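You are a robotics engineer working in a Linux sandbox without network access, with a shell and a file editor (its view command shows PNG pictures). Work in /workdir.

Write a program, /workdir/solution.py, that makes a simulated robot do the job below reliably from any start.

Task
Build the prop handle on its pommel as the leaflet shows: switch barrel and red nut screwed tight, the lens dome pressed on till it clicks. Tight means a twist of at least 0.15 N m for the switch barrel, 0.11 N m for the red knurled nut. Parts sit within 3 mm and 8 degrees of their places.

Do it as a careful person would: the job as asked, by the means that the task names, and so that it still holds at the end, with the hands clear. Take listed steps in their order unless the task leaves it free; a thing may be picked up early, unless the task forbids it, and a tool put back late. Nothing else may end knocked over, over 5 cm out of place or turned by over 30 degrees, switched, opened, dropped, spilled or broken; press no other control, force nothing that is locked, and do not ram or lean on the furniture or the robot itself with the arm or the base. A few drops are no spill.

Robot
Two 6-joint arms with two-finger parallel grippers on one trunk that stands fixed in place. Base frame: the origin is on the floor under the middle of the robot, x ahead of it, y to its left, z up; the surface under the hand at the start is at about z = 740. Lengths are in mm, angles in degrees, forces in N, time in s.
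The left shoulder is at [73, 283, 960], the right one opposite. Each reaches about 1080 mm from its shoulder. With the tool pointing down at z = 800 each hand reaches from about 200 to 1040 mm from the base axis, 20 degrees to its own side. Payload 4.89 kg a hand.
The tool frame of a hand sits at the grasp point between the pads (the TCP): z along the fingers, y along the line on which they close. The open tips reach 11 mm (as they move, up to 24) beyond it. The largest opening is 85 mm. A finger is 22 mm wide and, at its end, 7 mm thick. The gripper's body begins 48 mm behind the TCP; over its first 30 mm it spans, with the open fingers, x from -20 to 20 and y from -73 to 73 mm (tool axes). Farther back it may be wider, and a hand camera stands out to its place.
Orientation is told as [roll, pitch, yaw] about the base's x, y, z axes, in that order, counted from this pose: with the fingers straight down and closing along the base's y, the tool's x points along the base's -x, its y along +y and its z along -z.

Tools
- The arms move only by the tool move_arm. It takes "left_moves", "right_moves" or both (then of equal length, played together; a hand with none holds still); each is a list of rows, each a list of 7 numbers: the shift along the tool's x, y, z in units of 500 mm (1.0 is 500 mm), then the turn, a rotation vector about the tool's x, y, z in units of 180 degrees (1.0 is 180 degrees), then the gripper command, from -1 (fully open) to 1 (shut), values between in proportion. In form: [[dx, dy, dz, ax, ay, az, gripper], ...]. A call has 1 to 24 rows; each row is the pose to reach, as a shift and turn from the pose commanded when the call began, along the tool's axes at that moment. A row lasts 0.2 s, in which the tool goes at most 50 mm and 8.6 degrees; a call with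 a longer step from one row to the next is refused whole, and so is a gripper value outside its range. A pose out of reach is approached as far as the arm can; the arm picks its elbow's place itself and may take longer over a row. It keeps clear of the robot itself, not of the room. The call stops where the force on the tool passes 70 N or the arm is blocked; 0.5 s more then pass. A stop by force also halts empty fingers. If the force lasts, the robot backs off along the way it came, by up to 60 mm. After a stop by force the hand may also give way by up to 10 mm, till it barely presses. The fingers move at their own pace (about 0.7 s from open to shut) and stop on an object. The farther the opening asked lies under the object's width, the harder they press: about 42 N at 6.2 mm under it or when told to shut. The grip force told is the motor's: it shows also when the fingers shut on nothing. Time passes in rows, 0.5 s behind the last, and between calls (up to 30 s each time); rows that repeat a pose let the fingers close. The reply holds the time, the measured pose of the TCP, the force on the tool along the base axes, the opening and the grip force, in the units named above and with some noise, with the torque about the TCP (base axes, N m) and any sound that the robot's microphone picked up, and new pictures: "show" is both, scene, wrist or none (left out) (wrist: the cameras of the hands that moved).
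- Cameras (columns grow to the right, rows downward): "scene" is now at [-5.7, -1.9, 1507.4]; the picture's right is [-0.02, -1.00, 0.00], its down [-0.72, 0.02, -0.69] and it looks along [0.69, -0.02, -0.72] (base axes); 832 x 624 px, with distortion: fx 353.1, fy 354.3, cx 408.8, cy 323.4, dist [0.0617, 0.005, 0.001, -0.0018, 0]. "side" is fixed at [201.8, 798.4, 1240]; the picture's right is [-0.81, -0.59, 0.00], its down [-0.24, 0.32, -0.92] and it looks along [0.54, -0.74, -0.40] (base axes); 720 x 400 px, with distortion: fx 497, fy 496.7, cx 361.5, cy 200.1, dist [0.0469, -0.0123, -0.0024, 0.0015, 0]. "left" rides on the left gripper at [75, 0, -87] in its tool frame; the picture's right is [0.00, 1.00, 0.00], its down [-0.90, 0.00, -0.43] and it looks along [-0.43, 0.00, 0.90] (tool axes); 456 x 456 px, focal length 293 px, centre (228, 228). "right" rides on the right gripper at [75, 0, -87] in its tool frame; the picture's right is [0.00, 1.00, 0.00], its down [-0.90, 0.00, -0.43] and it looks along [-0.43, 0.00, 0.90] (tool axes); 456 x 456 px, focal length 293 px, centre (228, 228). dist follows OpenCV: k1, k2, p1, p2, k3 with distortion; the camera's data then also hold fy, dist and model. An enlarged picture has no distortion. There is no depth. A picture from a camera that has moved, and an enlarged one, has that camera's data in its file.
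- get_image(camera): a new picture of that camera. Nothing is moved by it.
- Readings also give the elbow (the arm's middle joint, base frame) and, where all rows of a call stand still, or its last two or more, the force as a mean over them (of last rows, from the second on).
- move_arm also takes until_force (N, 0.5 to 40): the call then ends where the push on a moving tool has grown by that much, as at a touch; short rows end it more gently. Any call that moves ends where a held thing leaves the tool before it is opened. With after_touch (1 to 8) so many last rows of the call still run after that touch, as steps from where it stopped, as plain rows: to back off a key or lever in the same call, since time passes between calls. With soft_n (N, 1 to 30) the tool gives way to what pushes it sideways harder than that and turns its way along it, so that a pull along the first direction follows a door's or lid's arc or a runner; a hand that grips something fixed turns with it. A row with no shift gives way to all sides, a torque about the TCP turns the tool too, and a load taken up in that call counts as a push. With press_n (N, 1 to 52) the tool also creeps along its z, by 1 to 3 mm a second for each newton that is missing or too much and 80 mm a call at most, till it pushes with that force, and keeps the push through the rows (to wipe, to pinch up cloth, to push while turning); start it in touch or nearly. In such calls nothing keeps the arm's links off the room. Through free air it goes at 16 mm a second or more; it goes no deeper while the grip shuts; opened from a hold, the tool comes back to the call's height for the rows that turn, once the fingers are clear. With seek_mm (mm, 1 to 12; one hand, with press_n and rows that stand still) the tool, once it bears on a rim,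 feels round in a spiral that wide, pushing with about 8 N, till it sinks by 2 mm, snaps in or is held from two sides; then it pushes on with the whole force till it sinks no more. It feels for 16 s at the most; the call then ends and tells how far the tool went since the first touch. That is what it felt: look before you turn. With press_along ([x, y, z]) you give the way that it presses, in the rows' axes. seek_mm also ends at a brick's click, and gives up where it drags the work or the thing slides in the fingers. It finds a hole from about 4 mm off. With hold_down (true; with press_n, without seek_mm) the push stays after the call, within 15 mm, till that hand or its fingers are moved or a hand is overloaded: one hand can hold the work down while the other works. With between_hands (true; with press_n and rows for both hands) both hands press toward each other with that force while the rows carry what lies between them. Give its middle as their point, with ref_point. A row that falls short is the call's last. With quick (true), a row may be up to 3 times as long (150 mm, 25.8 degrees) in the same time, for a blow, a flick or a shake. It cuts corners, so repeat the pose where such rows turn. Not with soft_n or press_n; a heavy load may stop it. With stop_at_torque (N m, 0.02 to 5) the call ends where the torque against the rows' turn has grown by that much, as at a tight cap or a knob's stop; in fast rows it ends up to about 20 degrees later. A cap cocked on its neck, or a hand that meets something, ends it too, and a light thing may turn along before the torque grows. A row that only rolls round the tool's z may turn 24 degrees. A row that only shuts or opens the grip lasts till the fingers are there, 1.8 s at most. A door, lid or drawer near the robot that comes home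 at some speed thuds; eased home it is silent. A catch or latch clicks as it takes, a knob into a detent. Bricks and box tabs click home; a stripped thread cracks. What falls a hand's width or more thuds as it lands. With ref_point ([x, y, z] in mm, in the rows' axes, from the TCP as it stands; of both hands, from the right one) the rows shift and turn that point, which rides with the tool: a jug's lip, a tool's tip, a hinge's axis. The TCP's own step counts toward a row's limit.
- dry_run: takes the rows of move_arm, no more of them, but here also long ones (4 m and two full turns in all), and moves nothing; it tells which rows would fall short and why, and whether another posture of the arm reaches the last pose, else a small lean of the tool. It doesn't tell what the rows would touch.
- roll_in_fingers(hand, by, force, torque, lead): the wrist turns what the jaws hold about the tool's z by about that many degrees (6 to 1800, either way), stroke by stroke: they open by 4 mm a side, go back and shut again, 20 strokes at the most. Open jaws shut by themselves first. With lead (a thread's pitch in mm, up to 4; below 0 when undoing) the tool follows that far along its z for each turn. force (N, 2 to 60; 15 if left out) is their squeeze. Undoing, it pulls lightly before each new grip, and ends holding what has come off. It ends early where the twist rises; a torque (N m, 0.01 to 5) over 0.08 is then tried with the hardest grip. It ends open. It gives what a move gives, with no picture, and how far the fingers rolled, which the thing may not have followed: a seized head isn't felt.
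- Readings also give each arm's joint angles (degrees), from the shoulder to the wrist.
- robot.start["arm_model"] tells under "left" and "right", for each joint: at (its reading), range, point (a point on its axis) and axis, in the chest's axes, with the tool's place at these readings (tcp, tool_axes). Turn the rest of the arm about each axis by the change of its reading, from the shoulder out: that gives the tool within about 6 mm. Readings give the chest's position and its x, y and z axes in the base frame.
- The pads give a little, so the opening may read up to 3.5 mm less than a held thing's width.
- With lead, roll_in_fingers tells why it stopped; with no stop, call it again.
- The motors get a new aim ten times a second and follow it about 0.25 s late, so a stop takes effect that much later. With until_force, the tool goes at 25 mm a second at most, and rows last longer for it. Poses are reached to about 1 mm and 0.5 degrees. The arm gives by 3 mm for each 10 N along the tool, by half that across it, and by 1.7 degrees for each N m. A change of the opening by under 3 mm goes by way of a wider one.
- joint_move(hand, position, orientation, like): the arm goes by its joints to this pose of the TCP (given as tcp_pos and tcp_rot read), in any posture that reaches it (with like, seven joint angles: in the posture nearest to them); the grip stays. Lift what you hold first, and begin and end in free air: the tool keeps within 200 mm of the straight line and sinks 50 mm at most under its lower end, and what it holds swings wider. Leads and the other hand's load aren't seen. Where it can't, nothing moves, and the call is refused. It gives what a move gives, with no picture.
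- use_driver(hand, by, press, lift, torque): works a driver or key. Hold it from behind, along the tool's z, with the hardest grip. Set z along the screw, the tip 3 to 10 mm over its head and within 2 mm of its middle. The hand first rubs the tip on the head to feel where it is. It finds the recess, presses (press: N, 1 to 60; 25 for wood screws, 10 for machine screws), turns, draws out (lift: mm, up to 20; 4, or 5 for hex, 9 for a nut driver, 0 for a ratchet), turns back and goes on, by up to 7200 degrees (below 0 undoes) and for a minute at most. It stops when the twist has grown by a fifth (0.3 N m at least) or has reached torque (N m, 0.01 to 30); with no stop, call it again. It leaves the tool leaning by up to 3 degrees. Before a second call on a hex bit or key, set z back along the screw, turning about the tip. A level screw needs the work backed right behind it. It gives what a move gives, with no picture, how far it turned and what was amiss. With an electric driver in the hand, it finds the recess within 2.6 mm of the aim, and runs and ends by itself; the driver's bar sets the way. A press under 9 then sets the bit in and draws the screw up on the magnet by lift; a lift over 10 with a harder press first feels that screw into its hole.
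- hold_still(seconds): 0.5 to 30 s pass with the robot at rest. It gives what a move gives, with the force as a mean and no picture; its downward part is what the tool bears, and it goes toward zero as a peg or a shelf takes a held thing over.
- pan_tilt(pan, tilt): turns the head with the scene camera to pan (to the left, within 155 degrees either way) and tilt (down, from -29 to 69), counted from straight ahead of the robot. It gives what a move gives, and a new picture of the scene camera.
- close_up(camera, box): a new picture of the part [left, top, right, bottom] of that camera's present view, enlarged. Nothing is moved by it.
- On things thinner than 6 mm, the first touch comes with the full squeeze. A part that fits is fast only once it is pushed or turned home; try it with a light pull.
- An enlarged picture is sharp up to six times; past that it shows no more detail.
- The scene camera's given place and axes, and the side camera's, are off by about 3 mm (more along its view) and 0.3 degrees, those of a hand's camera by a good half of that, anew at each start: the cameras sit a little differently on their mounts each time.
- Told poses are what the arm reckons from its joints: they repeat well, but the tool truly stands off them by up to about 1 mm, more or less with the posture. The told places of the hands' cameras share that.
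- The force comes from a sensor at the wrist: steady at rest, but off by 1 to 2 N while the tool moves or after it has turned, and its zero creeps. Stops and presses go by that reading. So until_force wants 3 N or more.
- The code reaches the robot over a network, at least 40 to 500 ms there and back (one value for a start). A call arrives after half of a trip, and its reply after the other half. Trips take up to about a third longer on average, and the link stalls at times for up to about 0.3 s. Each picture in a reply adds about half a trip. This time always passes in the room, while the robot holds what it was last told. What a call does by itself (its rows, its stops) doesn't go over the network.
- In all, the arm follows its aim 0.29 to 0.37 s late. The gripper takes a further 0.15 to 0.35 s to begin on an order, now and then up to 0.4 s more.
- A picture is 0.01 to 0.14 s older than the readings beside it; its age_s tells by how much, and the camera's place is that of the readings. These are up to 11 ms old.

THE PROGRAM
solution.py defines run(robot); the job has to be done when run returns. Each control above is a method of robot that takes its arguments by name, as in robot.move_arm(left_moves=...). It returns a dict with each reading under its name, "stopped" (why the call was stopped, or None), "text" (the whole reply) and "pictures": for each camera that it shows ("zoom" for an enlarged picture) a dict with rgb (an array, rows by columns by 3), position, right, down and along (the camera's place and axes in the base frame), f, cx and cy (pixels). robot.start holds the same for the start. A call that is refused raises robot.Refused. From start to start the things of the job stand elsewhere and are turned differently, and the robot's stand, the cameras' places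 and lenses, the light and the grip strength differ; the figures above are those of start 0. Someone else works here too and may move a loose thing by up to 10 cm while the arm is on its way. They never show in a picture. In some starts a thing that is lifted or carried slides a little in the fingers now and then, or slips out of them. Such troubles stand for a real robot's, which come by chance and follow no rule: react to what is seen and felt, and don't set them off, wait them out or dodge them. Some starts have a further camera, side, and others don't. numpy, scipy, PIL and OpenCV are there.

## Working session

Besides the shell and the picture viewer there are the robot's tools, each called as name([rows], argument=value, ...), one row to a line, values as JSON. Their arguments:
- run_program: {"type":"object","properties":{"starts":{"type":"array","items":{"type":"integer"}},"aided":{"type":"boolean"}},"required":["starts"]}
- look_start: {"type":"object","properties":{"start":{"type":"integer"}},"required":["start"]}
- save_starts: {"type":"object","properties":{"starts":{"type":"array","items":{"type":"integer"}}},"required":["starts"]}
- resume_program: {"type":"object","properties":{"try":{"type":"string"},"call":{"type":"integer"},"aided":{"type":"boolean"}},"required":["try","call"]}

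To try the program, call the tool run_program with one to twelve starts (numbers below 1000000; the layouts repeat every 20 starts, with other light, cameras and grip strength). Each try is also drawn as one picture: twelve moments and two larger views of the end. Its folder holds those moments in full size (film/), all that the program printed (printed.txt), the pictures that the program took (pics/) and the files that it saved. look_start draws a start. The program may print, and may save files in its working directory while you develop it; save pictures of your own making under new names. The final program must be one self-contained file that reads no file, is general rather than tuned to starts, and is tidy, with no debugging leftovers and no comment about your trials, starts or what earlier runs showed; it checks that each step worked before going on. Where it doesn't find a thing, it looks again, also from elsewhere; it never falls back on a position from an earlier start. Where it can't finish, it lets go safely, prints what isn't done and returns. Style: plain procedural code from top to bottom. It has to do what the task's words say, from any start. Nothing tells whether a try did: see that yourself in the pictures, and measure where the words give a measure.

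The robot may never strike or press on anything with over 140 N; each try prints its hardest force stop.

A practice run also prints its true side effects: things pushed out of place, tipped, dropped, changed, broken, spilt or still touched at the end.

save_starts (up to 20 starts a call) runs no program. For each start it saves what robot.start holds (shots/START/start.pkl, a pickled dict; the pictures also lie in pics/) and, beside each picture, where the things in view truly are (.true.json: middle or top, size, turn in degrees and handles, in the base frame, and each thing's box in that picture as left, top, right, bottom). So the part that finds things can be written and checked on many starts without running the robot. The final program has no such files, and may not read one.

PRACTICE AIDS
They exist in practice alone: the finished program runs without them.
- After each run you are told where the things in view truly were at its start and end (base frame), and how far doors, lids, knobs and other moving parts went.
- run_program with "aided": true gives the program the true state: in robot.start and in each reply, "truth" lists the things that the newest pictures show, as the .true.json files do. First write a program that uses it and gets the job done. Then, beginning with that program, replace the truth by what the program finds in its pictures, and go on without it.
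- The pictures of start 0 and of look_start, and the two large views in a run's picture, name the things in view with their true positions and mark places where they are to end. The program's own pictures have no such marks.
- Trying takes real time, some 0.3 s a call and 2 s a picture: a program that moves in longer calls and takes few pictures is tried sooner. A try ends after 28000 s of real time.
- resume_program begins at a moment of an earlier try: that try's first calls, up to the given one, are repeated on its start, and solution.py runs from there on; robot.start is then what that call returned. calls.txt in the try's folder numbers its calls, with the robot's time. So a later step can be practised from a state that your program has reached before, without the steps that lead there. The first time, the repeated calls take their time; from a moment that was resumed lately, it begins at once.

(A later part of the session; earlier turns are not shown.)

```bash
cd /workdir && cat src/c_motion.py src/d_look.py
```

```text
# ---------------------------------------------------------------- arms and clearance

def posture(hand, poses):
    """Where the arm's joints lie for tool poses, its wrist angles, and whether it gets there."""
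    shoulder = np.array([60, 420 * SIDE[hand], 960])
    fingers = poses[..., :3, 2]
    wrist = place(poses) - 242 * fingers
    x, y, _ = np.moveaxis(wrist - shoulder, -1, 0)
    heading = np.arctan2(y, x) + SIDE[hand] * np.arcsin(134 / np.maximum(np.hypot(x, y), 135))
    ahead = np.stack([np.cos(heading), np.sin(heading), 0 * heading], -1)
    left = np.cross(Z, ahead)
    link = unit(np.cross(fingers, left))
    knuckle = wrist - 100 * link
    forearm_end = knuckle + 134 * SIDE[hand] * left
    span = norm(forearm_end - shoulder, axis=-1, keepdims=True)
    towards = unit(forearm_end - shoulder)
    along = (span ** 2 + 425 ** 2 - 392 ** 2) / (2 * span)
    elbow = shoulder + along * towards + np.sqrt(np.maximum(425 ** 2 - along ** 2, 0)) * np.cross(towards, left)
    pitch = np.arctan2(link[..., 2], (link * ahead).sum(-1))
    swing = np.arcsin(np.clip((fingers * left).sum(-1), -1, 1))
    roll = np.arctan2((link * poses[..., :3, 1]).sum(-1), -(link * poses[..., :3, 0]).sum(-1))
    angles = np.degrees(np.stack([heading, pitch, swing, roll], -1))
    reached = (span[..., 0] < 809) & ((towards * ahead).sum(-1) * span[..., 0] > 150) & (span[..., 0] > 230)
    reached &= (np.abs(angles) < (80, 110, 68, 170)).all(-1)
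    return dict(joints=(place(poses) - 135 * fingers, wrist, knuckle, forearm_end, elbow),
                angles=angles, reached=reached)


def fingertip(gap):
    """How far the fingertips reach beyond the TCP at an opening."""
    return np.sqrt(57.15 ** 2 - (gap / 2 - 5) ** 2) - 32.55


def hand_spheres(narrow, wide):
    """Rows [x, y, z, radius] in the tool frame that cover the hand as it moves between two openings."""
    tip, across = fingertip(narrow), np.linspace(-11, 11, 5)
    half = [*product(across, (narrow / 2, wide / 2 + 7), [tip], [0]),
            *product((-8, 0, 8), [wide / 2 + 4], tip - np.array([4, 12, 21, 30]), [3.5]),
            *product((-9, 9), (wide / 2 + 11, wide / 2 + 22), [tip - 48], [11]),
            *product((-10, 10), (7, 24, 44, 62), [-57], [10]),
            (0, 16, -76, 25), (0, 48, -76, 25), (0, 20, -102, 38)]
    fittings = [(81, 0, -100, 26), (52, 0, -112, 18), (-40, 0, -152, 10), *product([-43], (-9, 9), (-91, -110), [16])]
    return np.vstack([half, np.multiply(half, (1, -1, 1, 1)), fittings])


def arm_spheres(joints):
    """Centres and radii of spheres that cover the arm from the hand to the elbow."""
    links = zip(joints, joints[1:], (3, 2, 2, 6), (44, 64, 64, 62), (64, 64, 64, 62))
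    spheres = [(a + s * (b - a), first + s * s * (last - first))
               for a, b, count, first, last in links for s in np.arange(count) / count]
    return np.stack([centre for centre, _ in spheres], -2), np.array([radius for _, radius in spheres])


def obstacles(hand, margin=1.0, without=None):
    """Everything that a hand has to keep off, grown by how unsure its place is."""
    board, tip = world["board"], rod_tip()
    solids = [box(board, (-2000, -2000, -500), (2000, 2000, 1.2)),
              box(board, (BOARD_X[0] - margin, -BOARD_Y - margin, -500),
                  (BOARD_X[1] + margin, BOARD_Y + margin, BOARD_TOP + 1.2)),
              cylinder(board, 45 + 2 * margin, 0, HOLDER_TOP + 2),
              cylinder(frame(tip), ROD_RADIUS + 2, board[2, 3] - tip[2], 2),
              box(board, (TABLE_X[1] + 10, -2000, 0), (2000, 2000, 2000)),
              box(board, (-2000, -2000, 0), (2000, -TABLE_Y - 8, 2000))]
    if "leaflet" in world:
        slope, half = world["leaflet"] @ frame(axes=about(Y, LEAFLET_LEAN)), LEAFLET_WIDTH / 2 + 8 * margin
        solids.append(box(slope, (-8 * margin, -half, -20), (300, half, LEAFLET_HEIGHT + 10)))
    for kind, pose in world["built"]:
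        solids += part_solids(kind, pose, 0.3) if pose is not without else []
    for part in world["loose"]:
        solids += part_solids(part["kind"], part["pose"], 4 * margin) if part["pose"] is not without else []
    parked = parking(other(hand))
    centres, radii = arm_spheres(posture(other(hand), parked)["joints"])
    solids += [cylinder(frame(centre), radius, -radius, radius) for centre, radius in zip(centres[1::2], radii[1::2])]
    return solids + [cylinder(parked, 100, -130, 30)]


def clearance(hand, poses, spheres, solids):
    """The room between the arm and the solids at each tool pose; far below zero where the pose is out of reach."""
    arm = posture(hand, poses)
    reached = arm["reached"]
    centres, radii = arm_spheres([joint[reached] for joint in arm["joints"]])
    centres = np.concatenate([apply(poses[reached], spheres[:, :3]), centres], -2)
    room = np.full(reached.shape, -100.0)
    room[reached] = (distance(centres, solids) - np.append(spheres[:, 3], radii)).min(-1)
    return room


def effort(hand, poses):
    """How far the hand has to go to each pose, and how awkward the arm is there."""
    angles, now = posture(hand, poses)["angles"], tool(hand)
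    heading, pitch, swing, roll = angles.T
    journey = norm(angles - posture(hand, now)["angles"], axis=1) / 80 + norm(place(poses - now), axis=1) / 900
    return journey + (heading / 45) ** 2 + (np.hypot(pitch, swing) / 45) ** 4 + (roll / 130) ** 2


# ---------------------------------------------------------------- moving

def other(hand):
    return "left" if hand == "right" else "right"


def reading(hand, name):
    return np.array(rig["reply"][f"{hand}_{name}"], float)


def tool(hand):
    axes = Rotation.from_euler("xyz", reading(hand, "tcp_rot"), degrees=True).as_matrix() @ DOWN
    return frame(reading(hand, "tcp_pos"), axes)


def wrist_roll(hand, poses):
    return posture(hand, poses)["angles"][..., 3]


def way(hand, start, goal, step=45, swivel=8):
    """Poses along a straight line, with the wrist turning the way that stays inside its range."""
    first, last = posture(hand, np.array([start, goal]))["angles"]
    count = max(1, int(np.ceil(norm(place(goal - start)) / step)))
    while True:
        share = np.linspace(0, 1, count + 1)[:, None]
        angles = first + share * (last - first)
        axes = Rotation.from_euler("ZYX", angles[:, :3] * (1, -1, 1), degrees=True).as_matrix()
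        poses = frame(place(start) + share * place(goal - start), axes @ DOWN @ about(Z, angles[:, 3]))
        widest = angle_between(poses[1:], poses[:-1]).max()
        if widest <= swivel:
            return poses[1:]
        count = int(np.ceil(count * widest / swivel))


def play(hand, poses, **options):
    """Takes the tool through the poses, one to a row. True unless it was stopped."""
    start = tool(hand)
    for first in range(0, len(poses), 24):
        batch = np.array(poses[first:first + 24])
        steps = inv(start) @ batch
        grip = np.full(len(steps), 1 - 2 * rig["gap"][hand] / OPEN)
        rows = np.column_stack([place(steps) / 500, Rotation.from_matrix(steps[:, :3, :3]).as_rotvec() / np.pi, grip])
        rig["reply"] = rig["robot"].move_arm(**{f"{hand}_moves": rows.round(9).tolist()}, **options)
        rig["heard"] += rig["reply"]["text"].partition("heard:")[2].partition("\n")[0]
        if rig["reply"]["stopped"]:
            return False
        start = batch[-1]
    return True


def move(hand, goal, step=45):
    """A straight move through free air that ends at rest. A hand that meets something goes back."""
    start = tool(hand)
    for _ in range(3):
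        if not play(hand, [*way(hand, tool(hand), goal, step), goal]):
            raise RuntimeError(f"the {hand} arm was stopped: {rig['reply']['stopped']}")
        if norm(reading(hand, "contact_force")) > 30:
            play(hand, way(hand, tool(hand), start, 20))
            raise RuntimeError(f"the {hand} hand has met something")
        if norm(place(tool(hand) - goal)) < 4 and angle_between(tool(hand), goal) < 2:
            return
    raise RuntimeError(f"the {hand} arm fell short")


def set_fingers(hand, gap):
    if gap != rig["gap"][hand]:
        rig["gap"][hand] = gap
        play(hand, [tool(hand)] * 2)


def feel(hand, goal, step=4, force=6):
    """A slow straight move that ends at a touch. Returns how far short of the goal it ended."""
    for _ in range(4):
        start = tool(hand)
        if play(hand, way(hand, start, goal, step), until_force=force):
            return 0
        if norm(place(tool(hand) - start)) < 1.5:
            break
        step = min(step, 1.5)
    return norm(place(goal - tool(hand)))


def parking(hand):
    return frame((480, 320 * SIDE[hand], 1290), DOWN)


def route(hand, goal):
    """The stops on a short way to a pose that keeps the arm and its load clear of everything."""
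    start, solids = tool(hand), obstacles(hand)
    gap = reading(hand, "finger_gap")
    spheres = hand_spheres(gap, gap)
    if hand in rig["held"]:
        kind, grip, _ = rig["held"][hand]
        spheres = np.vstack([spheres, (*place(grip), 30 if kind in FACING else PARTS[kind]["radius"] + 3)])
    stops, tip = [start, goal, parking(hand)], rod_tip()
    allowed = min(0, clearance(hand, np.array([start, goal]), spheres, solids).min() - 1)
    for aside in (0, 60, -60, 150, -150):
        for end in (start, goal):
            x, y, z = place(end)
            heights = {z, max(start[2, 3], goal[2, 3]), tip[2] + 60, tip[2] + 150}
            stops += [frame(point, end[:3, :3]) for point in product({x, min(x, tip[0] - 130)}, [y + aside], heights)]
        order, room = shortest_way(hand, np.array(stops), spheres, solids)
        if room >= allowed:
            return [stops[k] for k in order]
    raise RuntimeError(f"the {hand} arm has no free way")


def shortest_way(hand, stops, spheres, solids):
    """The best order of stops from the first to the second one, and the least room on that way."""
    angles = posture(hand, stops)["angles"][:, 1:]
    cost = 5 + np.hypot(norm(place(stops[:, None] - stops), axis=2) / 45, norm(angles[:, None] - angles, axis=2) / 8)
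    tightest = {}
    while True:
        before, order = dijkstra(cost, indices=1, return_predecessors=True)[1], [0]
        while order[-1] != 1:
            order.append(before[order[-1]])
        legs = list(zip(order, order[1:]))
        if all(leg in tightest for leg in legs):
            return order[1:], min(tightest[leg] for leg in legs)
        for a, b in set(legs) - set(tightest):
            room = clearance(hand, way(hand, stops[a], stops[b], 12, 4), spheres, solids)
            tightest[a, b] = room.min()
            cost[b, a] += np.sum(np.maximum(20 - room, 0) ** 2) / 10 + 1000 * np.sum(room < 0)


def travel(hand, goal):
    """Brings a hand to a pose from anywhere, once the other one is out of the way."""
    park(other(hand))
    for stop in route(hand, goal):
        move(hand, stop)


def park(hand):
    if norm(place(tool(hand) - parking(hand))) > 15:
        for stop in route(hand, parking(hand)):
            move(hand, stop)


# ---------------------------------------------------------------- cameras

CAMERA_MOUNT = frame((75, 0, -87.5), about(Y, -25.5) @ about(Z, 90))


def told_camera(picture):
    axes = np.column_stack([picture["right"], picture["down"], picture["along"]])
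    return frame(picture["position"], Rotation.from_matrix(axes).as_matrix())


def open_fingers_outline(eye):
    strokes = [[(-11, 42.6, -25.2), (-11, 42.6, 7.8)], [(-8, 42.6, 10.8), (7, 42.6, 10.8)],
               [(11, 49, 6.8), (11, 49, -24.2)], [(11, 43.9, 6.8), (11, 43.9, -24.2)],
               [(11, 43.6, 7.1), (11, 48.5, 7.1)], [(-11, 43.1, -26.25), (-11, 46.1, -26.25)],
               [(11, 44.5, -26.55), (11, 48.5, -26.55)], [(9.3, 9, -48), (9.3, 14, -48)]]
    steps = (1.2, 0.7, 1.2, 1.2, 0.4, 0.4, 0.4, 0.4)
    finger = np.vstack([lines(stroke, step) for stroke, step in zip(strokes, steps)])
    return np.vstack([finger, finger * (1, -1, 1, 1, -1, 1)])


def calibrate(hand):
    """Finds how a hand's camera really sits on it, from how it sees the open fingers."""
    picture = rig["robot"].get_image(camera=hand)["pictures"][hand]
    view = make_view(picture["rgb"], CAMERA_MOUNT, picture["f"], (picture["cx"], picture["cy"]))
    fingers, score = fit(open_fingers_outline, [view], frame(), (1.5, 1.5, 2, 0.2, 0.2, 0.2))
    if score > rig["lens"].get(hand, {}).get("score", -1):
        mount = inv(fingers) @ CAMERA_MOUNT if score > 0.5 else CAMERA_MOUNT
        rig["lens"][hand] = dict(camera=mount, f=view["f"], centre=view["centre"], score=score)


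def hand_view(hand, points, margin):
    """An enlarged picture from a hand's camera that takes in these points, with a margin in mm."""
    lens, local = rig["lens"][hand], apply(inv(tool(hand)), np.reshape(points, (-1, 3)))
    size, pixels = 2 * lens["centre"] + 1, project(lens, local)
    margin *= lens["f"] / max(apply(inv(lens["camera"]), local)[:, 2].mean(), 1)
    half = min(np.ptp(pixels, axis=0).max() / 2 + margin, size.min() / 2)
    middle = np.clip((pixels.min(0) + pixels.max(0)) / 2, half, size - half)
    window = np.append(middle - half, middle + half).tolist()
    picture = rig["robot"].close_up(camera=hand, box=window)["pictures"]["zoom"]
    steady = frame(place(tool(hand)), (told_camera(picture) @ inv(CAMERA_MOUNT))[:3, :3])
    return make_view(picture["rgb"], steady @ lens["camera"], picture["f"], (picture["cx"], picture["cy"]))


def scene_pixels(picture, points):
    """Where points lie in a plain picture of the scene camera, with its distortion."""
    points = apply(inv(told_camera(picture)), points)
    lens = np.array([[picture["f"], 0, picture["cx"]], [0, picture.get("fy", picture["f"]), picture["cy"]], [0, 0, 1]])
    distortion = np.array(picture.get("dist", np.zeros(5)), float)
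    pixels = cv2.projectPoints(points.reshape(-1, 3), np.zeros(3), np.zeros(3), lens, distortion)[0]
    return pixels.reshape(points.shape[:-1] + (2,))


def scene_view(picture, points):
    """One enlarged view of the scene camera that takes in all these points, joined from close-ups."""
    size = np.array(picture["rgb"].shape[1::-1])
    pixels = np.clip(scene_pixels(picture, points), 0, size)
    (left, top), (right, bottom) = pixels.min(0), pixels.max(0)
    width = min((bottom - top) * size[0] / size[1], right - left)
    tiles = [rig["robot"].close_up(camera="scene", box=np.array([x, top, x + width, bottom]).tolist())
             for x in np.linspace(left, right - width, int((right - left - width) / (0.95 * width) + 1.99))]
    tiles = [tile["pictures"]["zoom"] for tile in tiles]
    f = np.mean([tile["f"] for tile in tiles])
    corners = np.array([(np.multiply(k, tile["rgb"].shape[1::-1]) - (tile["cx"], tile["cy"])) * f / tile["f"]
                        for tile in tiles for k in (0, 1)])
    columns, rows = np.ptp(corners, axis=0).astype(int).tolist()
    rgb = np.zeros((rows, columns, 3), np.uint8)
    for tile, corner in zip(tiles, corners[::2] - corners.min(0)):
        scale = f / tile["f"]
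        warp = np.column_stack([scale * np.eye(2), corner + (scale - 1) / 2])
        cv2.warpAffine(tile["rgb"], warp, (columns, rows), rgb, cv2.INTER_LINEAR, cv2.BORDER_TRANSPARENT)
    return make_view(rgb, told_camera(tiles[0]), f, -corners.min(0))


# ---------------------------------------------------------------- looking round

def wood_spot(picture):
    """Roughly where the wooden holder stands on the table, by its colour."""
    xs, ys = np.mgrid[520:980:2, -300:300:2]
    grid = np.dstack([xs, ys, np.full(xs.shape, TABLE_HEIGHT + HOLDER_TOP)])
    colours = sample(picture["rgb"], scene_pixels(picture, grid)) + 1.0
    colours /= np.median(colours, (0, 1))
    warmth = cv2.blur(np.clip(colours[..., 0] - colours[..., 2], 0, 0.6), (35, 35))
    return grid.reshape(-1, 3)[warmth.argmax()] - HOLDER_TOP * Z


def table_view():
    """The head's view of the whole table, and where it shows the board."""
    for pan, down in ((0, 46), (12, 52), (-12, 40)):
        picture = rig["robot"].pan_tilt(pan=pan, tilt=down)["pictures"]["scene"]
        guess = world["board"] if "board" in world else frame(wood_spot(picture))
        view = scene_view(picture, apply(guess, list(product((-300, 340), (-TABLE_Y, 0, TABLE_Y), [0]))))
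        board, score = fit(board_outline, [view], guess, (10, 10, 4, 0.3, 0.3, 1.5), rounds=5, tries=120)
        if score > 0.35:
            return view, board
    raise RuntimeError("the board with the holder is not in sight")


def viewpoints(axes, offset):
    """Two tool poses, leaning back a little, that have the rod's tip at an offset to the one side and to the other."""
    at_tip = frame(rod_tip(), about(Y, -6) @ axes)
    return np.array([at_tip @ frame(np.multiply(offset, (-1, side, -1))) for side in (1, -1)])


def sight(hand, outline, guess, axes, offset=(12, 28, 50), slack=6):
    """The place of something at the rod's tip, from two viewpoints. slack: how far the guess may be off."""
    views = []
    for go, pose in zip((travel, move), viewpoints(axes, offset)):
        go(hand, pose)
        views.append(hand_view(hand, apply(guess, outline(1000 * Z + X)[:, :3]), 8 + 1.3 * slack))
    found, score = search(outline, views, guess, slack)
    if score < 0.27:
        raise RuntimeError("the rod's tip is not in sight")
    return place(found)


def nearer_hand(point):
    return "left" if point[1] > 0 else "right"


def find_board():
    """Finds the board with the head, and then its exact place and height from the rod's tip."""
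    rough = world["board"] = upright(table_view()[1])
    try:
        tip = sight(nearer_hand(rod_tip()), rod_outline, frame(rod_tip()), DOWN, (16, 30, 65), 18)
    finally:
        del world["board"]
    world["board"] = frame(tip - ROD_TIP * Z, rough[:3, :3])


def survey():
    """Looks over the whole table for the leaflet and the loose parts."""
    for hand in SIDE:
        park(hand)
    view, board = table_view()
    view["camera"] = world["board"] @ inv(board) @ view["camera"]
    if "leaflet" not in world:
        edges = lines(leaflet_corners() * (0.4, 1, 0.4), 4)
        guesses = [world["board"] @ frame((185, y, 0)) for y in range(-150, 151, 50)]
        world["leaflet"] = best_of(fit(lambda eye: edges, [view], guess, (20, 25, 0, 0, 0, 5), rounds=5)
                                   for guess in guesses)[0]
    for part in world["loose"]:
        part["score"] = 0.35
    find_parts(view, still_loose())


def sightings_of(kind):
    return sorted((part for part in world["loose"] if part["kind"] == kind), key=lambda part: -part["score"])


def vantage(point, least):
    """A hand, and a free pose from which it sees a point from at least so far away."""
    spin, lean, back = np.array(list(product(range(0, 360, 30), (0, -20, -40), (least, least + 120)))).T
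    poses = frame(point, about(Z, spin) @ about(Y, lean) @ DOWN) @ frame(np.outer(-back, Z))
    options = []
    for hand in SIDE:
        free = clearance(hand, poses, hand_spheres(SHUT, OPEN), obstacles(hand)) > 15
        options += [(cost, hand, k) for k, cost in enumerate(effort(hand, poses) + back / 100) if free[k]]
    _, hand, k = min(options, default=(0, nearer_hand(point), None))
    return hand, parking(hand) if k is None else poses[k]


def locate(kind):
    """The surest sighting of a loose part. If there is none, the head looks again, and then the hands search."""
    if not sightings_of(kind):
        survey()
    for y, x in product((-130, -390, 130, 390), (120, -110, 330)):
        if sightings_of(kind):
            break
        point = apply(world["board"], (x, y, 0))
        hand, lookout = vantage(point, 300)
        set_fingers(hand, OPEN)
        travel(hand, lookout)
        find_parts(hand_view(hand, point, 170), [kind])
    if not sightings_of(kind):
        world["absent"] = []
        raise RuntimeError(f"no {kind} is in sight")
    return sightings_of(kind)[0]


def look_at(hand, part):
    """Measures a loose part from close by. False if it has to be seen from another side first."""
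    kind, near = part["kind"], place(part["pose"])
    view = hand_view(hand, apply(part["pose"], hull(kind)), 32)
    pose, score = best_of(recognise(view, kind, near, slack) for slack in (10, 30))
    rivals = set(likely_kinds(view, place(pose), still_loose())) - {kind, BARREL} if kind != BARREL else []
    mistaken = any(recognise(view, rival, place(pose), 8)[1] > score + 0.03 for rival in rivals)
    if mistaken or score < (0.28 if kind == BARREL else 0.35):
        forget(part)
        world["absent"].append((kind, near))
        raise RuntimeError(f"the {kind} is not where it was seen")
    part.update(pose=pose, score=1)
    if kind != BARREL:
        return True
    part["pose"], switch = find_marker(view, kind, pose)
    if switch < 0.3:
        x, y, _ = apply(inv(pose), place(view["camera"]))
        part["pose"] = pose @ frame(axes=about(Z, np.degrees(np.arctan2(y, x)) + 150))
    return switch >= 0.3 or tilt(pose) > 25


def forget(part):
    world["loose"] = [kept for kept in world["loose"] if kept is not part]


def look_in_hand(hand):
    """Measures how the held part sits in the fingers by now."""
    kind, grip, origin = rig["held"][hand]
    pose = tool(hand)
    view = hand_view(hand, apply(pose @ grip, hull(kind)), 16)
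    outline, spin = partial(part_outline, kind, marker=kind in FACING), 3 if kind in FACING else 1
    (near, score), (far, far_score) = (
        fit(outline, [view], pose @ grip, (slide, 0.5, slide, 1, 2 * slide, spin), pose[:3, :3], 4, 60)
        for slide in (1, 4))
    if max(score, far_score) < (0.42 if kind == DOME else 0.28) or not holding(hand, width(kind)):
        raise RuntimeError(f"the {kind} has slipped")
    rig["held"][hand] = kind, inv(pose) @ (far if far_score > score + 0.06 else near), origin
    return rig["held"][hand][1]


def holding(hand, size):
    return abs(reading(hand, "finger_gap") - size + 0.5) < 2.5


def inspect(hand, dropped=False):
    """Checks that the newest part sits on the stack, and measures where its lug or switch points."""
    kind, pose = world["built"][-1]
    lean, spin = np.array(list(product((-20, -4), (0, 70, -70, 140, -140)))).T
    lookouts = frame(rod_tip() + 45 * Z, about(Z, spin) @ about(Y, lean) @ DOWN) @ frame(-14 * X)
    seen, slack = False, 4 if dropped else 2
    for lookout in lookouts[clearance(hand, lookouts, hand_spheres(SHUT, OPEN), obstacles(hand)) > 5]:
        travel(hand, lookout)
        view = hand_view(hand, apply(pose, hull(kind)), 20)
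        found, score = fit(partial(part_outline, kind), [view], pose, (1, 1, slack, 0.5, 0.5, 0), rounds=4)
        x, y, z = place(found - pose)
        if score > 0.38 and np.hypot(x, y) < 2 * slack and -3.5 < z < 4 * slack:
            seen = True
            found, marker = find_marker(view, kind, found) if kind in FACING else (found, 1)
            if marker > 0.3:
                world["built"][-1] = kind, frame(place(pose), about(Z, yaw(found)))
                return found
    if not seen and (dropped or kind not in LEAD_IN):
        world["built"].pop()
    raise RuntimeError(f"the {kind} does not show in its place")
```

```bash
cd /workdir && cat src/e_handle.py
```

```text
# ---------------------------------------------------------------- planning grasps

LOOKOUT = frame((-14, 0, -58))      # from a grasp back to where the hand looks at the part
SPARE_GAP = 16                      # how much wider than a part the fingers open
SELF_RIGHTING = {BARREL: 0, EMITTER: 72, DOME: 72}  # the lean from which these drop onto their foot; rings: 36


def holds(kind):
    """Tool poses in a part's frame that pinch it across its middle, and how awkward each is."""
    low, high = PARTS[kind]["band"]
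    half, tip = min((high - low) / 2, 18), fingertip(width(kind))
    lean, middle, aside, depth = np.array(list(product(
        range(-132, 133, 12), {low + half, high - half}, range(-9, 10, 3), np.linspace(half - 1.5, -0.5, 4)))).T
    poses = raised(frame(axes=about(Y, lean) @ DOWN), middle) @ frame(np.outer(aside, X) + np.outer(depth - tip, Z))
    x, _, z = apply(inv(poses), np.outer(np.linspace(low, high, 50), Z)).T
    overlap = (high - low) * ((np.abs(x) < 10.5) & (z < tip) & (z > tip - 36)).mean(0)
    cost = np.abs(lean) / (25 if kind == BARREL else 12) + (aside / 6) ** 2 + (8 / np.maximum(overlap, 1)) ** 2
    spins = np.array([spin for spin in range(0, 360, 10) if kind != COLLAR or abs(wrap(2 * spin)) <= 120])
    towards_lug = (wrap(2 * spins) / 60) ** 2 * (kind == COLLAR)
    poses = frame(axes=about(Z, spins))[:, None] @ poses[overlap > 2.8]
    return poses.reshape(-1, 4, 4), np.add.outer(towards_lug, cost[overlap > 2.8]).ravel()


def grasps(part, poses, cost, margin):
    """Yields the hands and tool poses that can take a loose part, the best first."""
    kind = part["kind"]
    spheres, own = hand_spheres(width(kind), width(kind) + SPARE_GAP), part_solids(kind, part["pose"], -0.6)
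    hands = [hand for hand in SIDE if part["pose"][1, 3] * SIDE[hand] > -220]
    cost = {hand: cost + effort(hand, poses) + min(world["setbacks"], 3) * rng.random(len(cost)) for hand in hands}
    limits = np.sort(np.concatenate([*cost.values()]))[::400]
    for low, high in zip(limits, [*limits[1:], np.inf]):
        found = []
        for hand in hands:
            batch = np.flatnonzero((cost[hand] >= low) & (cost[hand] < high))
            both = np.array([poses[batch], poses[batch] @ LOOKOUT])
            free = clearance(hand, both, spheres, obstacles(hand, margin, part["pose"]) + own).min(0) > 0
            room = clearance(hand, both[:, free], spheres, obstacles(hand, 3, part["pose"])).min(0)
            found += [(cost[hand][k] - min(r, 0) / 4, hand, k) for k, r in zip(batch[free], room)]
        for _, hand, k in sorted(found):
            yield hand, poses[k]


def rod_places(kind):
    """The poses that a part may have as it sits just on the rod's tip."""
    yaws = [FACING[kind]] if kind in FACING else np.arange(0, 360, 10)
    return frame(rod_tip() + (PARTS[kind]["height"] / 2 - LEAD_IN.get(kind, 10)) * Z, about(Z, yaws))


def spare_places(kind, without=None):
    """Upright poses just over a few free places on the board that both hands reach."""
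    grid = np.array(list(product(range(-145, 0, 20), range(-240, 241, 20), [BOARD_TOP + 4])))
    points, solids = apply(world["board"], grid), [cylinder(world["board"], 60, 0, ROD_TIP)]
    for part in world["loose"]:
        solids += part_solids(part["kind"], part["pose"]) if part["pose"] is not without else []
    room, chosen = np.minimum(distance(points, solids), 65), []
    for k in np.argsort(norm(grid[:, :2] - (-130, 0), axis=1) / 12 - room):
        if room[k] > room.max() - 20 and all(norm(points[k] - point) > 70 for point in chosen):
            chosen.append(points[k])
    middles = np.array(chosen[:3]) + PARTS[kind]["height"] / 2 * Z
    return frame(middles[:, None], about(Z, np.arange(0, 360, 15))).reshape(-1, 4, 4)


def beside(kind, grip):
    """Where the rod's tip has to be, in the tool frame, to show clear of the held part."""
    return 10, PARTS[kind]["radius"] + 12, max(apply(grip, hull(kind))[:, 2].max(), 25) + 20


def plan_release(hand, kind, grip, places):
    """The handiest tool pose that brings a held part to one of these places; None if there is none."""
    on_rod = norm(place(places[0]) - rod_tip()) < 30
    spheres, pivot = hand_spheres(width(kind), width(kind) + SPARE_GAP), place(grip)
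    most = 0 if on_rod else SELF_RIGHTING.get(kind, 36)
    for lean in sorted(range(-most, most + 1, 12), key=abs):
        poses = places @ inv(grip) @ frame(pivot, about(Y, lean)) @ frame(-pivot)
        foot, lowest = (apply(pose, hull(kind))[:, 2].min() for pose in (places[0], poses[0] @ grip))
        poses = raised(poses, foot - lowest)
        passed = [poses, raised(poses, 50 if not on_rod else 78 if kind == BARREL else 30)]
        passed += list(viewpoints(poses[:, :3, :3], beside(kind, grip))) if on_rod else []
        poses = poses[clearance(hand, np.array(passed), spheres, obstacles(hand, 2)).min(0) > 0]
        if len(poses):
            return poses[effort(hand, poses).argmin()]
    return None


def plan_grasp(part):
    """A hand and a tool pose to take a part with, and whether it can go on the rod when held so; or None."""
    kind = part["kind"]
    poses, cost = holds(kind)
    from_above = (tilt(poses) > 179) & (norm(place(poses)[:, :2], axis=1) < 1) & (np.abs(yaw(poses)) < 35)
    doubtful = kind == DOME and (tilt(part["pose"]) > 6 or abs(off_board(place(part["pose"]))) < 14)
    ways = [False] if doubtful else [True] if part.get("stood") and tilt(part["pose"]) < 6 else [True, False]
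    preferred = (True, 4), (False, 4), (False, 10), (True, 10), (False, np.inf), (True, np.inf)
    for (direct, worst), margin in product(preferred, (1, 0.3)):
        usable = (cost < worst) & (from_above & (tilt(part["pose"]) < 25) if direct and kind == BARREL else True)
        if direct not in ways or not usable.any():
            continue
        places, refused = rod_places(kind) if direct else spare_places(kind, part["pose"]), set()
        for hand, goal in grasps(part, part["pose"] @ poses[usable], cost[usable], margin):
            grip = inv(goal) @ part["pose"]
            alike = hand, *grip[:3, 0 if kind in FACING and direct else 2:].round(1).flat
            if alike not in refused and plan_release(hand, kind, grip, places) is not None:
                return hand, goal, direct
            refused.add(alike)
    return None


# ---------------------------------------------------------------- picking and placing

def approach(part):
    """Brings a hand up to a part, and looks at it until the planned grasp fits what is seen."""
    sure = False
    for looks in range(7):
        plan = plan_grasp(part)
        if not plan and looks > 1:
            break
        hand, lookout = (plan[0], plan[1] @ LOOKOUT) if plan else vantage(place(part["pose"]), 130 + 40 * looks)
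        set_fingers(hand, width(part["kind"]) + SPARE_GAP)
        there = norm(place(tool(hand) - lookout)) < 12 and angle_between(tool(hand), lookout) < 16
        if not (sure and there):
            travel(hand, lookout)
        if plan and sure and (there or looks > 3):
            return plan
        sure = look_at(hand, part)
    raise RuntimeError(f"neither hand can take the {part['kind']}")


def take_hold(hand, goal, size, gap=SHUT):
    """Goes in along the fingers and shuts them on something of this size."""
    opening, ready = rig["gap"][hand], goal @ frame(-40 * Z)
    move(hand, ready, 20)
    if feel(hand, goal) < 2.5:
        set_fingers(hand, gap)
        if holding(hand, size):
            return
    set_fingers(hand, opening)
    move(hand, ready, 15)
    raise RuntimeError(f"the {hand} hand missed its hold")


def pick(part):
    hand, goal, direct = approach(part)
    take_hold(hand, goal, width(part["kind"]))
    grip = inv(tool(hand)) @ part["pose"]
    rig["held"][hand] = part["kind"], frame(place(grip) * (1, 0, 1), grip[:3, :3]), goal
    forget(part)
    move(hand, raised(goal, 45), 15)
    return hand, direct


def put_down(hand, goal):
    """Lowers the held part until it touches at about this tool pose, and lets go."""
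    kind, grip, _ = rig["held"][hand]
    travel(hand, raised(goal, 45))
    if not feel(hand, raised(goal, 4)):
        feel(hand, raised(goal, -7), 1.5, 4)
    world["loose"].append(dict(kind=kind, pose=tool(hand) @ grip, score=2))
    let_go(hand)
    move(hand, tool(hand) @ frame(-45 * Z), 15)


def let_go(hand):
    set_fingers(hand, width(rig["held"].pop(hand)[0]) + SPARE_GAP)


def fetch(kind):
    """Picks a part up so that it can go on the rod. One that lies awkwardly is first stood on a free place."""
    for _ in range(4):
        hand, direct = pick(locate(kind))
        if direct:
            return hand
        goal = plan_release(hand, kind, look_in_hand(hand), spare_places(kind))
        if goal is None:
            break
        put_down(hand, goal)
        world["loose"][-1]["stood"] = True
    raise RuntimeError(f"the {kind} cannot be stood upright")


def line_up(hand):
    """Holds the part just over the rod. Returns the tool pose at which its bore meets the tip."""
    kind, grip, _ = rig["held"][hand]
    goal = plan_release(hand, kind, grip, rod_places(kind))
    if goal is None:
        raise RuntimeError(f"the {kind} cannot go on the rod as it is held")
    tip = sight(hand, rod_outline, frame(rod_tip()), goal[:3, :3], beside(kind, grip))
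    grip = look_in_hand(hand)
    facing = about(Z, FACING.get(kind, yaw(goal @ grip)))
    mouth = frame(tip + PARTS[kind]["height"] / 2 * Z, facing) @ inv(grip)
    rise = mouth[2, 3] + 12 - tool(hand)[2, 3]
    if rise > 0:
        move(hand, raised(tool(hand), rise))
    move(hand, raised(mouth, 9), 15)
    move(hand, raised(mouth, 4), 3)
    return mouth


def enter_built(kind):
    seat = np.append(place(world["board"])[:2], stack_top() + PARTS[kind]["height"] / 2)
    world["built"].append((kind, frame(seat, about(Z, FACING.get(kind, 0)))))
    world["loose"] = [part for part in world["loose"] if part["kind"] in still_loose()]


def thread_on(hand):
    """Feels the held part onto the rod, lowers it as far as the hand can go, and lets go."""
    kind, rig["heard"] = rig["held"][hand][0], ""
    for attempt in range(3):
        mouth = line_up(hand)
        feel(hand, raised(mouth, -3 - LEAD_IN.get(kind, 7)), 1.5, 5)
        for seek in ({}, dict(seek_mm=3))[:attempt + 1]:
            if mouth[2, 3] - tool(hand)[2, 3] < 4:
                play(hand, [tool(hand)] * 4, press_n=8, press_along=(-tool(hand)[2, :3]).tolist(), **seek)
        x, y, z = place(tool(hand) - mouth)
        if z <= -4 and np.hypot(x, y) < 6:
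            break
        move(hand, raised(tool(hand), 25 - z), 10)
    else:
        raise RuntimeError(f"the {kind} does not go on the rod")
    if kind == BARREL:
        start_thread(hand, place(tool(hand) @ rig["held"][hand][1]))
    elif kind not in LEAD_IN:
        lower = raised(mouth, -np.arange(10, rod_tip()[2] - stack_top() - 1))
        room = clearance(hand, lower, hand_spheres(width(kind), width(kind) + SPARE_GAP), obstacles(hand))
        feel(hand, lower[np.cumprod(room[1:] > 1.5).sum()], 5, 8)
    enter_built(kind)
    let_go(hand)
    rise_clear(hand)


def rise_clear(hand):
    move(hand, raised(tool(hand), rod_tip()[2] + 45 - tool(hand)[2, 3]), 25)
```

```bash
cd /workdir && cat src/f_fasten.py src/g_run.py
```

```text
# ---------------------------------------------------------------- fastening

DRAW_BACK = 70      # how far the fingers draw back from the stack, along their length
STROKE = 320        # how far the wrist turns in one go


def wind(hand, pose, centre, start, end, step, drop=0, **options):
    """Turns a tool pose clockwise about the rod, from one angle to another, sinking by so much on the way."""
    marks = np.linspace(0, 1, int(abs(end - start) / 165) + 2)
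    for a, b in zip(marks, marks[1:]):
        share = np.linspace(a, b, int(abs((b - a) * (end - start)) / step) + 2)
        if not play(hand, raised(swung(pose, centre, share * (start - end) - start), -share * drop), **options):
            raise RuntimeError(f"the {hand} wrist was stopped: {rig['reply']['stopped']}")


def start_thread(hand, centre):
    """Gives the held barrel its first turn under a light push, so that it stays on the rod."""
    play(hand, [tool(hand)] * 4, press_n=6)
    pose = tool(hand)
    wind(hand, pose, centre, 0, 165 - wrist_roll(hand, pose), 8, press_n=6)


def twist(hand, centre):
    """The torque on the tool about the rod, against a clockwise turn."""
    lever = place(tool(hand)) - centre
    return (reading(hand, "ft_torque") + np.cross(lever / 1000, reading(hand, "contact_force")))[2]


def steady_twist(hand, centre):
    readings = []
    for _ in range(3):
        rig["reply"] = rig["robot"].hold_still(seconds=0.5)
        readings.append(twist(hand, centre))
    return np.mean(readings)


def tighten(hand, pose, centre, sweep, limit):
    """Turns the part between the open fingers in small steps, up to a limit of twist. Returns the twist reached.

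    The sensor's zero shifts as the wrist turns, so the open fingers first go through the same turn.
    """
    opening = rig["gap"][hand]
    wind(hand, pose, centre, 0, sweep, 8)
    turned = steady_twist(hand, centre)
    wind(hand, pose, centre, sweep, 0, 8)
    felt = [steady_twist(hand, centre)]
    drift = (turned - felt[0]) / sweep
    set_fingers(hand, SHUT)
    marks = np.linspace(0, sweep, int(np.ceil(sweep / 3)) + 1)
    for last, angle in zip(marks, marks[1:]):
        wind(hand, pose, centre, last, angle, 4)
        felt.append(twist(hand, centre) - drift * angle)
        if np.mean(felt[-2:]) - felt[0] > limit:
            break
    set_fingers(hand, opening)
    zero = max(felt[0], steady_twist(hand, centre) - drift * angle)
    return np.max(np.add(felt[1:], felt[:-1])) / 2 - zero


def reach_down(hand, kind):
    """Brings open fingers round the nut or the barrel's rod. Returns their pose, and how high the part stands."""
    if kind == BARREL:
        seat, over = rod_tip(), -10
        seen = sight(hand, rod_outline, frame(seat + 2 * Z), DOWN)
    else:
        seat, over = place(world["built"][-1][1]), fingertip(width(NUT)) - 2.5
        seen = sight(hand, partial(part_outline, NUT), frame(seat + 4 * Z), DOWN, (20, 28, 55))
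    pose = frame(seen + over * Z, DOWN)
    pose = swung(pose, seen, wrist_roll(hand, pose))
    set_fingers(hand, width(kind) + 10)
    move(hand, raised(pose, 45))
    if feel(hand, pose) > 2.5:
        raise RuntimeError(f"the fingers do not get round the {kind}")
    return pose, max(seen[2] - seat[2], 0)


def stroke(hand, kind, pose, angle, drop):
    """Takes a new hold from above, one that slips once the part is seated, and turns it. Returns the lower pose."""
    set_fingers(hand, width(kind) + 10)
    wind(hand, pose, place(pose), wrist_roll(hand, tool(hand)), -angle / 2, 23)
    set_fingers(hand, SHUT if kind == BARREL else width(kind) - 3)
    if not holding(hand, width(kind)):
        raise RuntimeError(f"the fingers have lost the {kind}")
    wind(hand, pose, place(pose), -angle / 2, angle / 2, 18, drop)
    return raised(pose, -drop)


def run_down(hand, kind):
    """Spins the barrel or the nut down its thread. The open fingers stay round it; returns their pose."""
    pose, excess = reach_down(hand, kind)
    strokes = min(int(excess / PITCH * 360 / STROKE + 1.6), STROKES[kind])
    for _ in range(strokes):
        pose = stroke(hand, kind, pose, STROKE, excess / strokes)
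        held = twist(hand, place(pose))
        set_fingers(hand, width(kind) + 10)
        if held - twist(hand, place(pose)) > TIGHT[kind]:
            break
    wind(hand, pose, place(pose), wrist_roll(hand, tool(hand)), 0, 23)
    return pose


def plan_reach(sweep):
    """A hand, and a pose leaning in beside the rod, to turn the newest part clear of its lug or switch; or None."""
    kind, pose = world["built"][-1]
    size, spins = 2 * PARTS[kind]["radius"], np.add.outer((0, 180), (0, 12, -12, 24, -24)).flat
    spin, lean, depth = np.array(list(product(spins, (-30, 30, -36, 36, -42, 42), (3, 1.5)))).T
    goals = pose @ frame(axes=about(Z, spin) @ about(Y, lean) @ DOWN)
    goals = goals @ frame(np.outer(PARTS[kind]["height"] / 3 - 6 + depth - fingertip(size), Z))
    passed = np.array([swung(goals, place(pose), -angle) @ frame(-back * Z)
                       for back, angle in product((DRAW_BACK, 0), (0, sweep / 2, sweep))])
    options = []
    for hand in SIDE:
        room = clearance(hand, passed, hand_spheres(size, size + SPARE_GAP), obstacles(hand, 2, pose)).min(0)
        costs = effort(hand, goals) + (wrap(2 * spin) / 40) ** 2 - depth
        options += [(cost, hand, k) for k, cost in enumerate(costs) if room[k] > 0.5]
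    return next(((hand, goals[k]) for _, hand, k in sorted(options)), None)


def reach_in(sweep):
    """Brings open fingers round the newest part from the side."""
    kind, plan = world["built"][-1][0], plan_reach(sweep)
    if not plan:
        raise RuntimeError(f"neither hand gets at the {kind}")
    hand, goal = plan
    set_fingers(hand, 2 * PARTS[kind]["radius"] + SPARE_GAP)
    travel(hand, goal @ frame(-DRAW_BACK * Z))
    if feel(hand, goal, 5) > 2.5:
        draw_back(hand)
        raise RuntimeError(f"the fingers do not get round the {kind}")
    return plan


def draw_back(hand):
    move(hand, tool(hand) @ frame(-DRAW_BACK * Z), 25)


def turn_by(seated, angle):
    """Turns the newest part clockwise, from the side."""
    hand, goal = reach_in(angle)
    opening = rig["gap"][hand]
    set_fingers(hand, SHUT)
    wind(hand, goal, place(seated), 0, angle, 3)
    set_fingers(hand, opening)
    draw_back(hand)


def tighten_barrel(seated, sweep, limit):
    hand, goal = reach_in(sweep)
    reached = tighten(hand, goal, place(seated), sweep, limit)
    draw_back(hand)
    return reached


def restart_thread(hand, old, new):
    """Undoes the barrel until it is free on the rod, and starts it again with its switch facing a new way."""
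    for _ in range(3):
        turn_by(inspect(hand), -45)
    total = THREAD_TURN + wrap(old - yaw(inspect(hand))) + (new - old - 15) % 360 + 15
    strokes = int(np.ceil(total / STROKE))
    pose, _ = reach_down(hand, BARREL)
    for _ in range(strokes):
        pose = stroke(hand, BARREL, pose, -total / strokes, -PITCH * total / strokes / 360)
    move(hand, raised(tool(hand), 3), 1)
    start_thread(hand, place(pose))
    set_fingers(hand, width(BARREL) + SPARE_GAP)
    draw_back(hand)


def seat_barrel(hand):
    """Screws the barrel tight, with its switch to the front if it is tight there. Returns how far short that ends."""
    least, reached, nudges = TIGHT[BARREL], 0, 0
    for _ in range(9):
        if reached < 0.7 * least:
            run_down(hand, BARREL)
            draw_back(hand)
        seated = inspect(hand)
        short = wrap(yaw(seated) - FRONT)
        if 4 < short < 45 and reached < 3 * least and nudges < 3:
            sweep, limit, nudges = short + 3, 3.3 * least, nudges + 1
        elif reached < 1.6 * least:
            sweep, limit = 45, 2 * least
        else:
            print(f"The {BARREL} took a twist of {reached:.2f} N m.")
            return short
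        reached = max(reached, tighten_barrel(seated, sweep, limit))
    raise RuntimeError(f"the {BARREL} does not get tight")


def fasten_barrel(hand):
    """Screws the barrel tight. Where its switch then faces astray, the thread is started anew to make up for that."""
    facings = world.setdefault("facings", [FACING[BARREL]])
    short = seat_barrel(hand)
    while abs(short) > 6 and len(facings) < 3:
        facings.append(facings[-1] - short - 6 * np.sign(short))
        restart_thread(hand, *facings[-2:])
        short = seat_barrel(hand)
    if abs(short) > 6:
        print(f"The barrel's switch faces {abs(short):.0f} degrees away from the front.")


def fasten_nut(hand):
    least = TIGHT[NUT]
    for enough in (1.8, 1.5, 1.3):
        pose = run_down(hand, NUT)
        reached = tighten(hand, pose, place(pose), 60, 2.25 * least)
        draw_back(hand)
        inspect(hand)
        if reached > enough * least:
            print(f"The {NUT} took a twist of {reached:.2f} N m.")
            return
    raise RuntimeError(f"the {NUT} does not get tight")


def aim_lug(hand):
    """Checks the collar's lug, and turns the collar where it points astray."""
    for _ in range(5):
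        seated = inspect(hand)
        error = np.clip(wrap(yaw(seated) - FACING[COLLAR]), -60, 60)
        if abs(error) < 3 or abs(error) < 5 and not plan_reach(error):
            return
        turn_by(seated, error)
    raise RuntimeError("the collar's lug points astray")


def press_dome(hand):
    """Presses on the dome with the shut fingertips, harder each time, until it clicks."""
    guess = raised(world["built"][-1][1], 2)
    middle = sight(hand, partial(part_outline, DOME), guess, DOWN, (16, 28, 55))
    touch = frame(middle + (PARTS[DOME]["height"] / 2 + fingertip(SHUT)) * Z, DOWN)
    set_fingers(hand, SHUT)
    move(hand, raised(touch, 8), 15)
    feel(hand, raised(touch, -4), 1.5, 5)
    for force in (20, 30, 40, 50):
        if not clicked():
            play(hand, [tool(hand)] * 6, press_n=force)
    move(hand, raised(touch, 50), 15)
    if not clicked():
        raise RuntimeError("the lens dome did not click")


def clicked():
    return "snap" in rig["heard"] or "click" in rig["heard"]


# ---------------------------------------------------------------- the job

def build(kind):
    """Puts the next part on, unless it is on already, and makes sure that it sits as it should."""
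    hand = nearer = nearer_hand(rod_tip())
    if len(world["built"]) == world["done"]:
        hand = fetch(kind)
        thread_on(hand)
    if kind == DOME and not clicked():
        press_dome(hand)
    if kind == COLLAR:
        aim_lug(hand)
    elif kind == BARREL:
        fasten_barrel(nearer)
    elif kind == NUT:
        fasten_nut(nearer)
    else:
        inspect(hand)


def clear_hands():
    """Puts down what a hand still holds, opens the fingers and takes both hands out of the way."""
    rig["reply"] = rig["robot"].hold_still(seconds=1)
    for hand, (kind, grip, origin) in list(rig["held"].items()):
        if reading(hand, "finger_gap") > 3:
            goal = plan_release(hand, kind, grip, spare_places(kind))
            put_down(hand, origin if goal is None else goal)
            continue
        let_go(hand)
        if norm((place(tool(hand) @ grip) - rod_tip())[:2]) < 8:
            enter_built(kind)
            rise_clear(hand)
            inspect(hand, dropped=True)
    for hand in SIDE:
        if reading(hand, "gripper_force") > 5:
            set_fingers(hand, min(reading(hand, "finger_gap") + SPARE_GAP, OPEN))
        park(hand)


def run(robot):
    rig.update(robot=robot, reply=robot.start, gap=dict.fromkeys(SIDE, OPEN), lens={}, held={}, heard="")
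    world.clear()
    world.update(built=[], loose=[], absent=[], done=0, setbacks=0)
    surveyed = False
    while world["done"] < len(ORDER) and world["setbacks"] < 12:
        try:
            if "board" not in world:
                for hand in SIDE:
                    calibrate(hand)
                    move(hand, parking(hand))
                    calibrate(hand)
                find_board()
            if not surveyed:
                clear_hands()
                survey()
                surveyed = True
            build(ORDER[world["done"]])
            world.update(absent=[], done=world["done"] + 1, setbacks=0)
        except (RuntimeError, robot.Refused) as trouble:
            print(f"At the {ORDER[world['done']]}: {trouble}.")
            world["setbacks"] += 1
            surveyed = False
    try:
        if "board" in world:
            clear_hands()
    except (RuntimeError, robot.Refused) as trouble:
        print(f"The hands are not clear: {trouble}.")
    missing = ORDER[world["done"]:]
    print("Not done: " + ", ".join(missing) + "." if missing else "The prop handle is built.")
```

```bash
cd /workdir && cat dev/rep.sh; cat dev/make.py; ls runs/026_start58 | head -30; N=30 W=200 bash dev/rep.sh 026_start58
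```

```text
for r in "$@"; do echo "== $r"; grep -E 'tighten|!!|>>|err \(|put_down|Error|reach_in|press_dome|press [0-9]+ 3|feel [1-9]' /workdir/runs/$r/trace.txt | cut -c1-${W:-210} | head -${N:-30}; grep -m1 ' grip [0-9]' /workdir/runs/$r/trace.txt; done
import sys,glob
s=''.join(open(f).read().rstrip()+'\n\n\n' for f in sorted(glob.glob('/workdir/src/*.py'))).rstrip()+'\n'
if sys.argv[1:]!=['final']:
    s+=f"\n_RESUME={('/workdir/runs/'+sys.argv[1]+'.pkl') if sys.argv[1:] else None!r}; _STEPS={sys.argv[2] if sys.argv[2:] else 16}\n"+open('/workdir/dev/tracer.py').read()
open('/workdir/solution.py','w').write(s)
compile(s,'s','exec')
calls.txt
data.pkl
film
film.png
pics
printed.txt
solution.py
state109.pkl
state130.pkl
state151.pkl
state176.pkl
state197.pkl
state20.pkl
state241.pkl
state277.pkl
state321.pkl
state33.pkl
state341.pkl
state45.pkl
state57.pkl
state594.pkl
state635.pkl
state657.pkl
state721.pkl
state764.pkl
state79.pkl
state909.pkl
trace.txt
v0010.png
v0012.png
== 026_start58
  26   49.8    feel 3.01 <481.2 23.3 766.8 t0.5v y149> err [0.11 0.07 3.  ] F [0.1 0.4 1.2]
  27   51.5    !! pick RuntimeError('the left hand missed its hold')
  38   86.3    feel 3.01 <481.0 23.9 766.8 t0.2v y149> err [ 0.06 -0.12  3.  ] F [-0.4 -0.6  1.9]
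  39   88.0    !! pick RuntimeError('the left hand missed its hold')
  50  129.2    feel 3.11 <481.3 24.4 766.9 t0.3v y149> err [ 0.   -0.21  3.1 ] F [-0.2  0.3  1. ]
  51  130.9    !! pick RuntimeError('the left hand missed its hold')
  66  177.7    !! look_in_hand RuntimeError('the belt collar has slipped')
  67  179.8   put_down left <602.4 18.9 785.0 t0.6v y150>
  72  189.9    feel 3.32 <602.3 18.5 781.3 t0.6v y150> err [-0.09 -0.4   3.3 ] F [0.2 0.1 1.1]
  99  254.3    reach_in -9.52
 227  486.9  put_down left <586.3 71.8 775.7 t65.9v y165>
 231  497.8   feel 2.98 <586.7 71.8 771.7 t65.8v y165> err [0.41 0.01 2.95] F [0.1 0.3 0.7]
 233  501.2    >> left hand out of reach, approached as far as the arm can: row 3 (row 3: joint 3 at its end (1 is at the shoulder); short by 5.0 mm and 0.0 degrees)
 234  502.3    >> left hand out of reach, approached as far as the arm can: row 1 (row 1: joint 3 at its end (1 is at the shoulder); short by 7.0 mm and 0.0 degrees)
 235  503.3    >> left hand out of reach, approached as far as the arm can: row 1 (row 1: joint 3 at its end (1 is at the shoulder); short by 8.0 mm and 0.0 degrees)
 235  503.3    !! move RuntimeError('the left arm fell short')
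 309  662.7   put_down right <557.8 -43.1 775.8 t11.3v y-175>
 314  674.9    feel 5.41 <558.2 -43.2 774.2 t11.3v y-175> err [ 0.43 -0.14  5.39] F [0.6 0.3 1. ]
 362  756.7    feel 3.54 <690.2 -103.6 993.9 t0.4v y138> err [ 0.27 -0.01  3.53] F [-0.4  0.2  0.8]
 407  855.9   reach_in 45
 438  903.3   tighten 0.15314043175902367 [0.11, 0.08, 0.12, 0.09, 0.1, 0.08, 0.13, 0.09, 0.13, 0.09, 0.24, 0.24, 0.25, -0.06, -0.08, -0.03, 0.04, 0.06, 0.08, 0.1, 0.16, 0.19, 0.19, 0.27, 0.31, 0.27, 
 443  908.4   reach_in 45
 474  957.1   tighten 0.25251489144953504 [0.19, 0.17, 0.21, -0.01, -0.01, -0.01, 0.21, 0.18, 0.22, 0.25, 0.22, 0.27, 0.3, 0.2, 0.32, 0.24, 0.39, 0.41, 0.41, 0.44, 0.47, 0.21, 0.22, 0.2]
 480  964.7   reach_in 45
 510 1013.1   tighten 0.2950640559739811 [-0.07, -0.11, -0.09, -0.0, -0.0, 0.0, 0.09, 0.17, 0.22, 0.06, 0.04, 0.05, 0.2, 0.2, 0.18, 0.2, 0.18, 0.18, 0.2, 0.21, 0.21, -0.09, -0.1, -0.08]
 515 1020.2   reach_in 45
 546 1068.5   tighten 0.3821761887507223 [-0.0, 0.01, -0.01, -0.03, -0.02, -0.03, 0.2, 0.15, 0.07, 0.04, 0.23, 0.31, 0.33, 0.35, 0.38, 0.37, 0.37, 0.35, 0.37, 0.28, 0.21, -0.02, -0.04, -0.04]
 555 1084.8   reach_in 45
 585 1131.4   tighten 0.4378723689101067 [0.03, 0.04, 0.03, -0.03, -0.05, -0.05, 0.19, 0.12, 0.08, 0.15, 0.3, 0.32, 0.29, 0.25, 0.22, 0.18, 0.13, 0.46, 0.46, 0.47, 0.47, 0.02, 0.01, 0.03]
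 623 1202.8  put_down right <638.9 -241.4 775.9 t66.3v y75>
  63  174.7    grip 35.8 20.6 F [-0.7  2.9 14.4]
```

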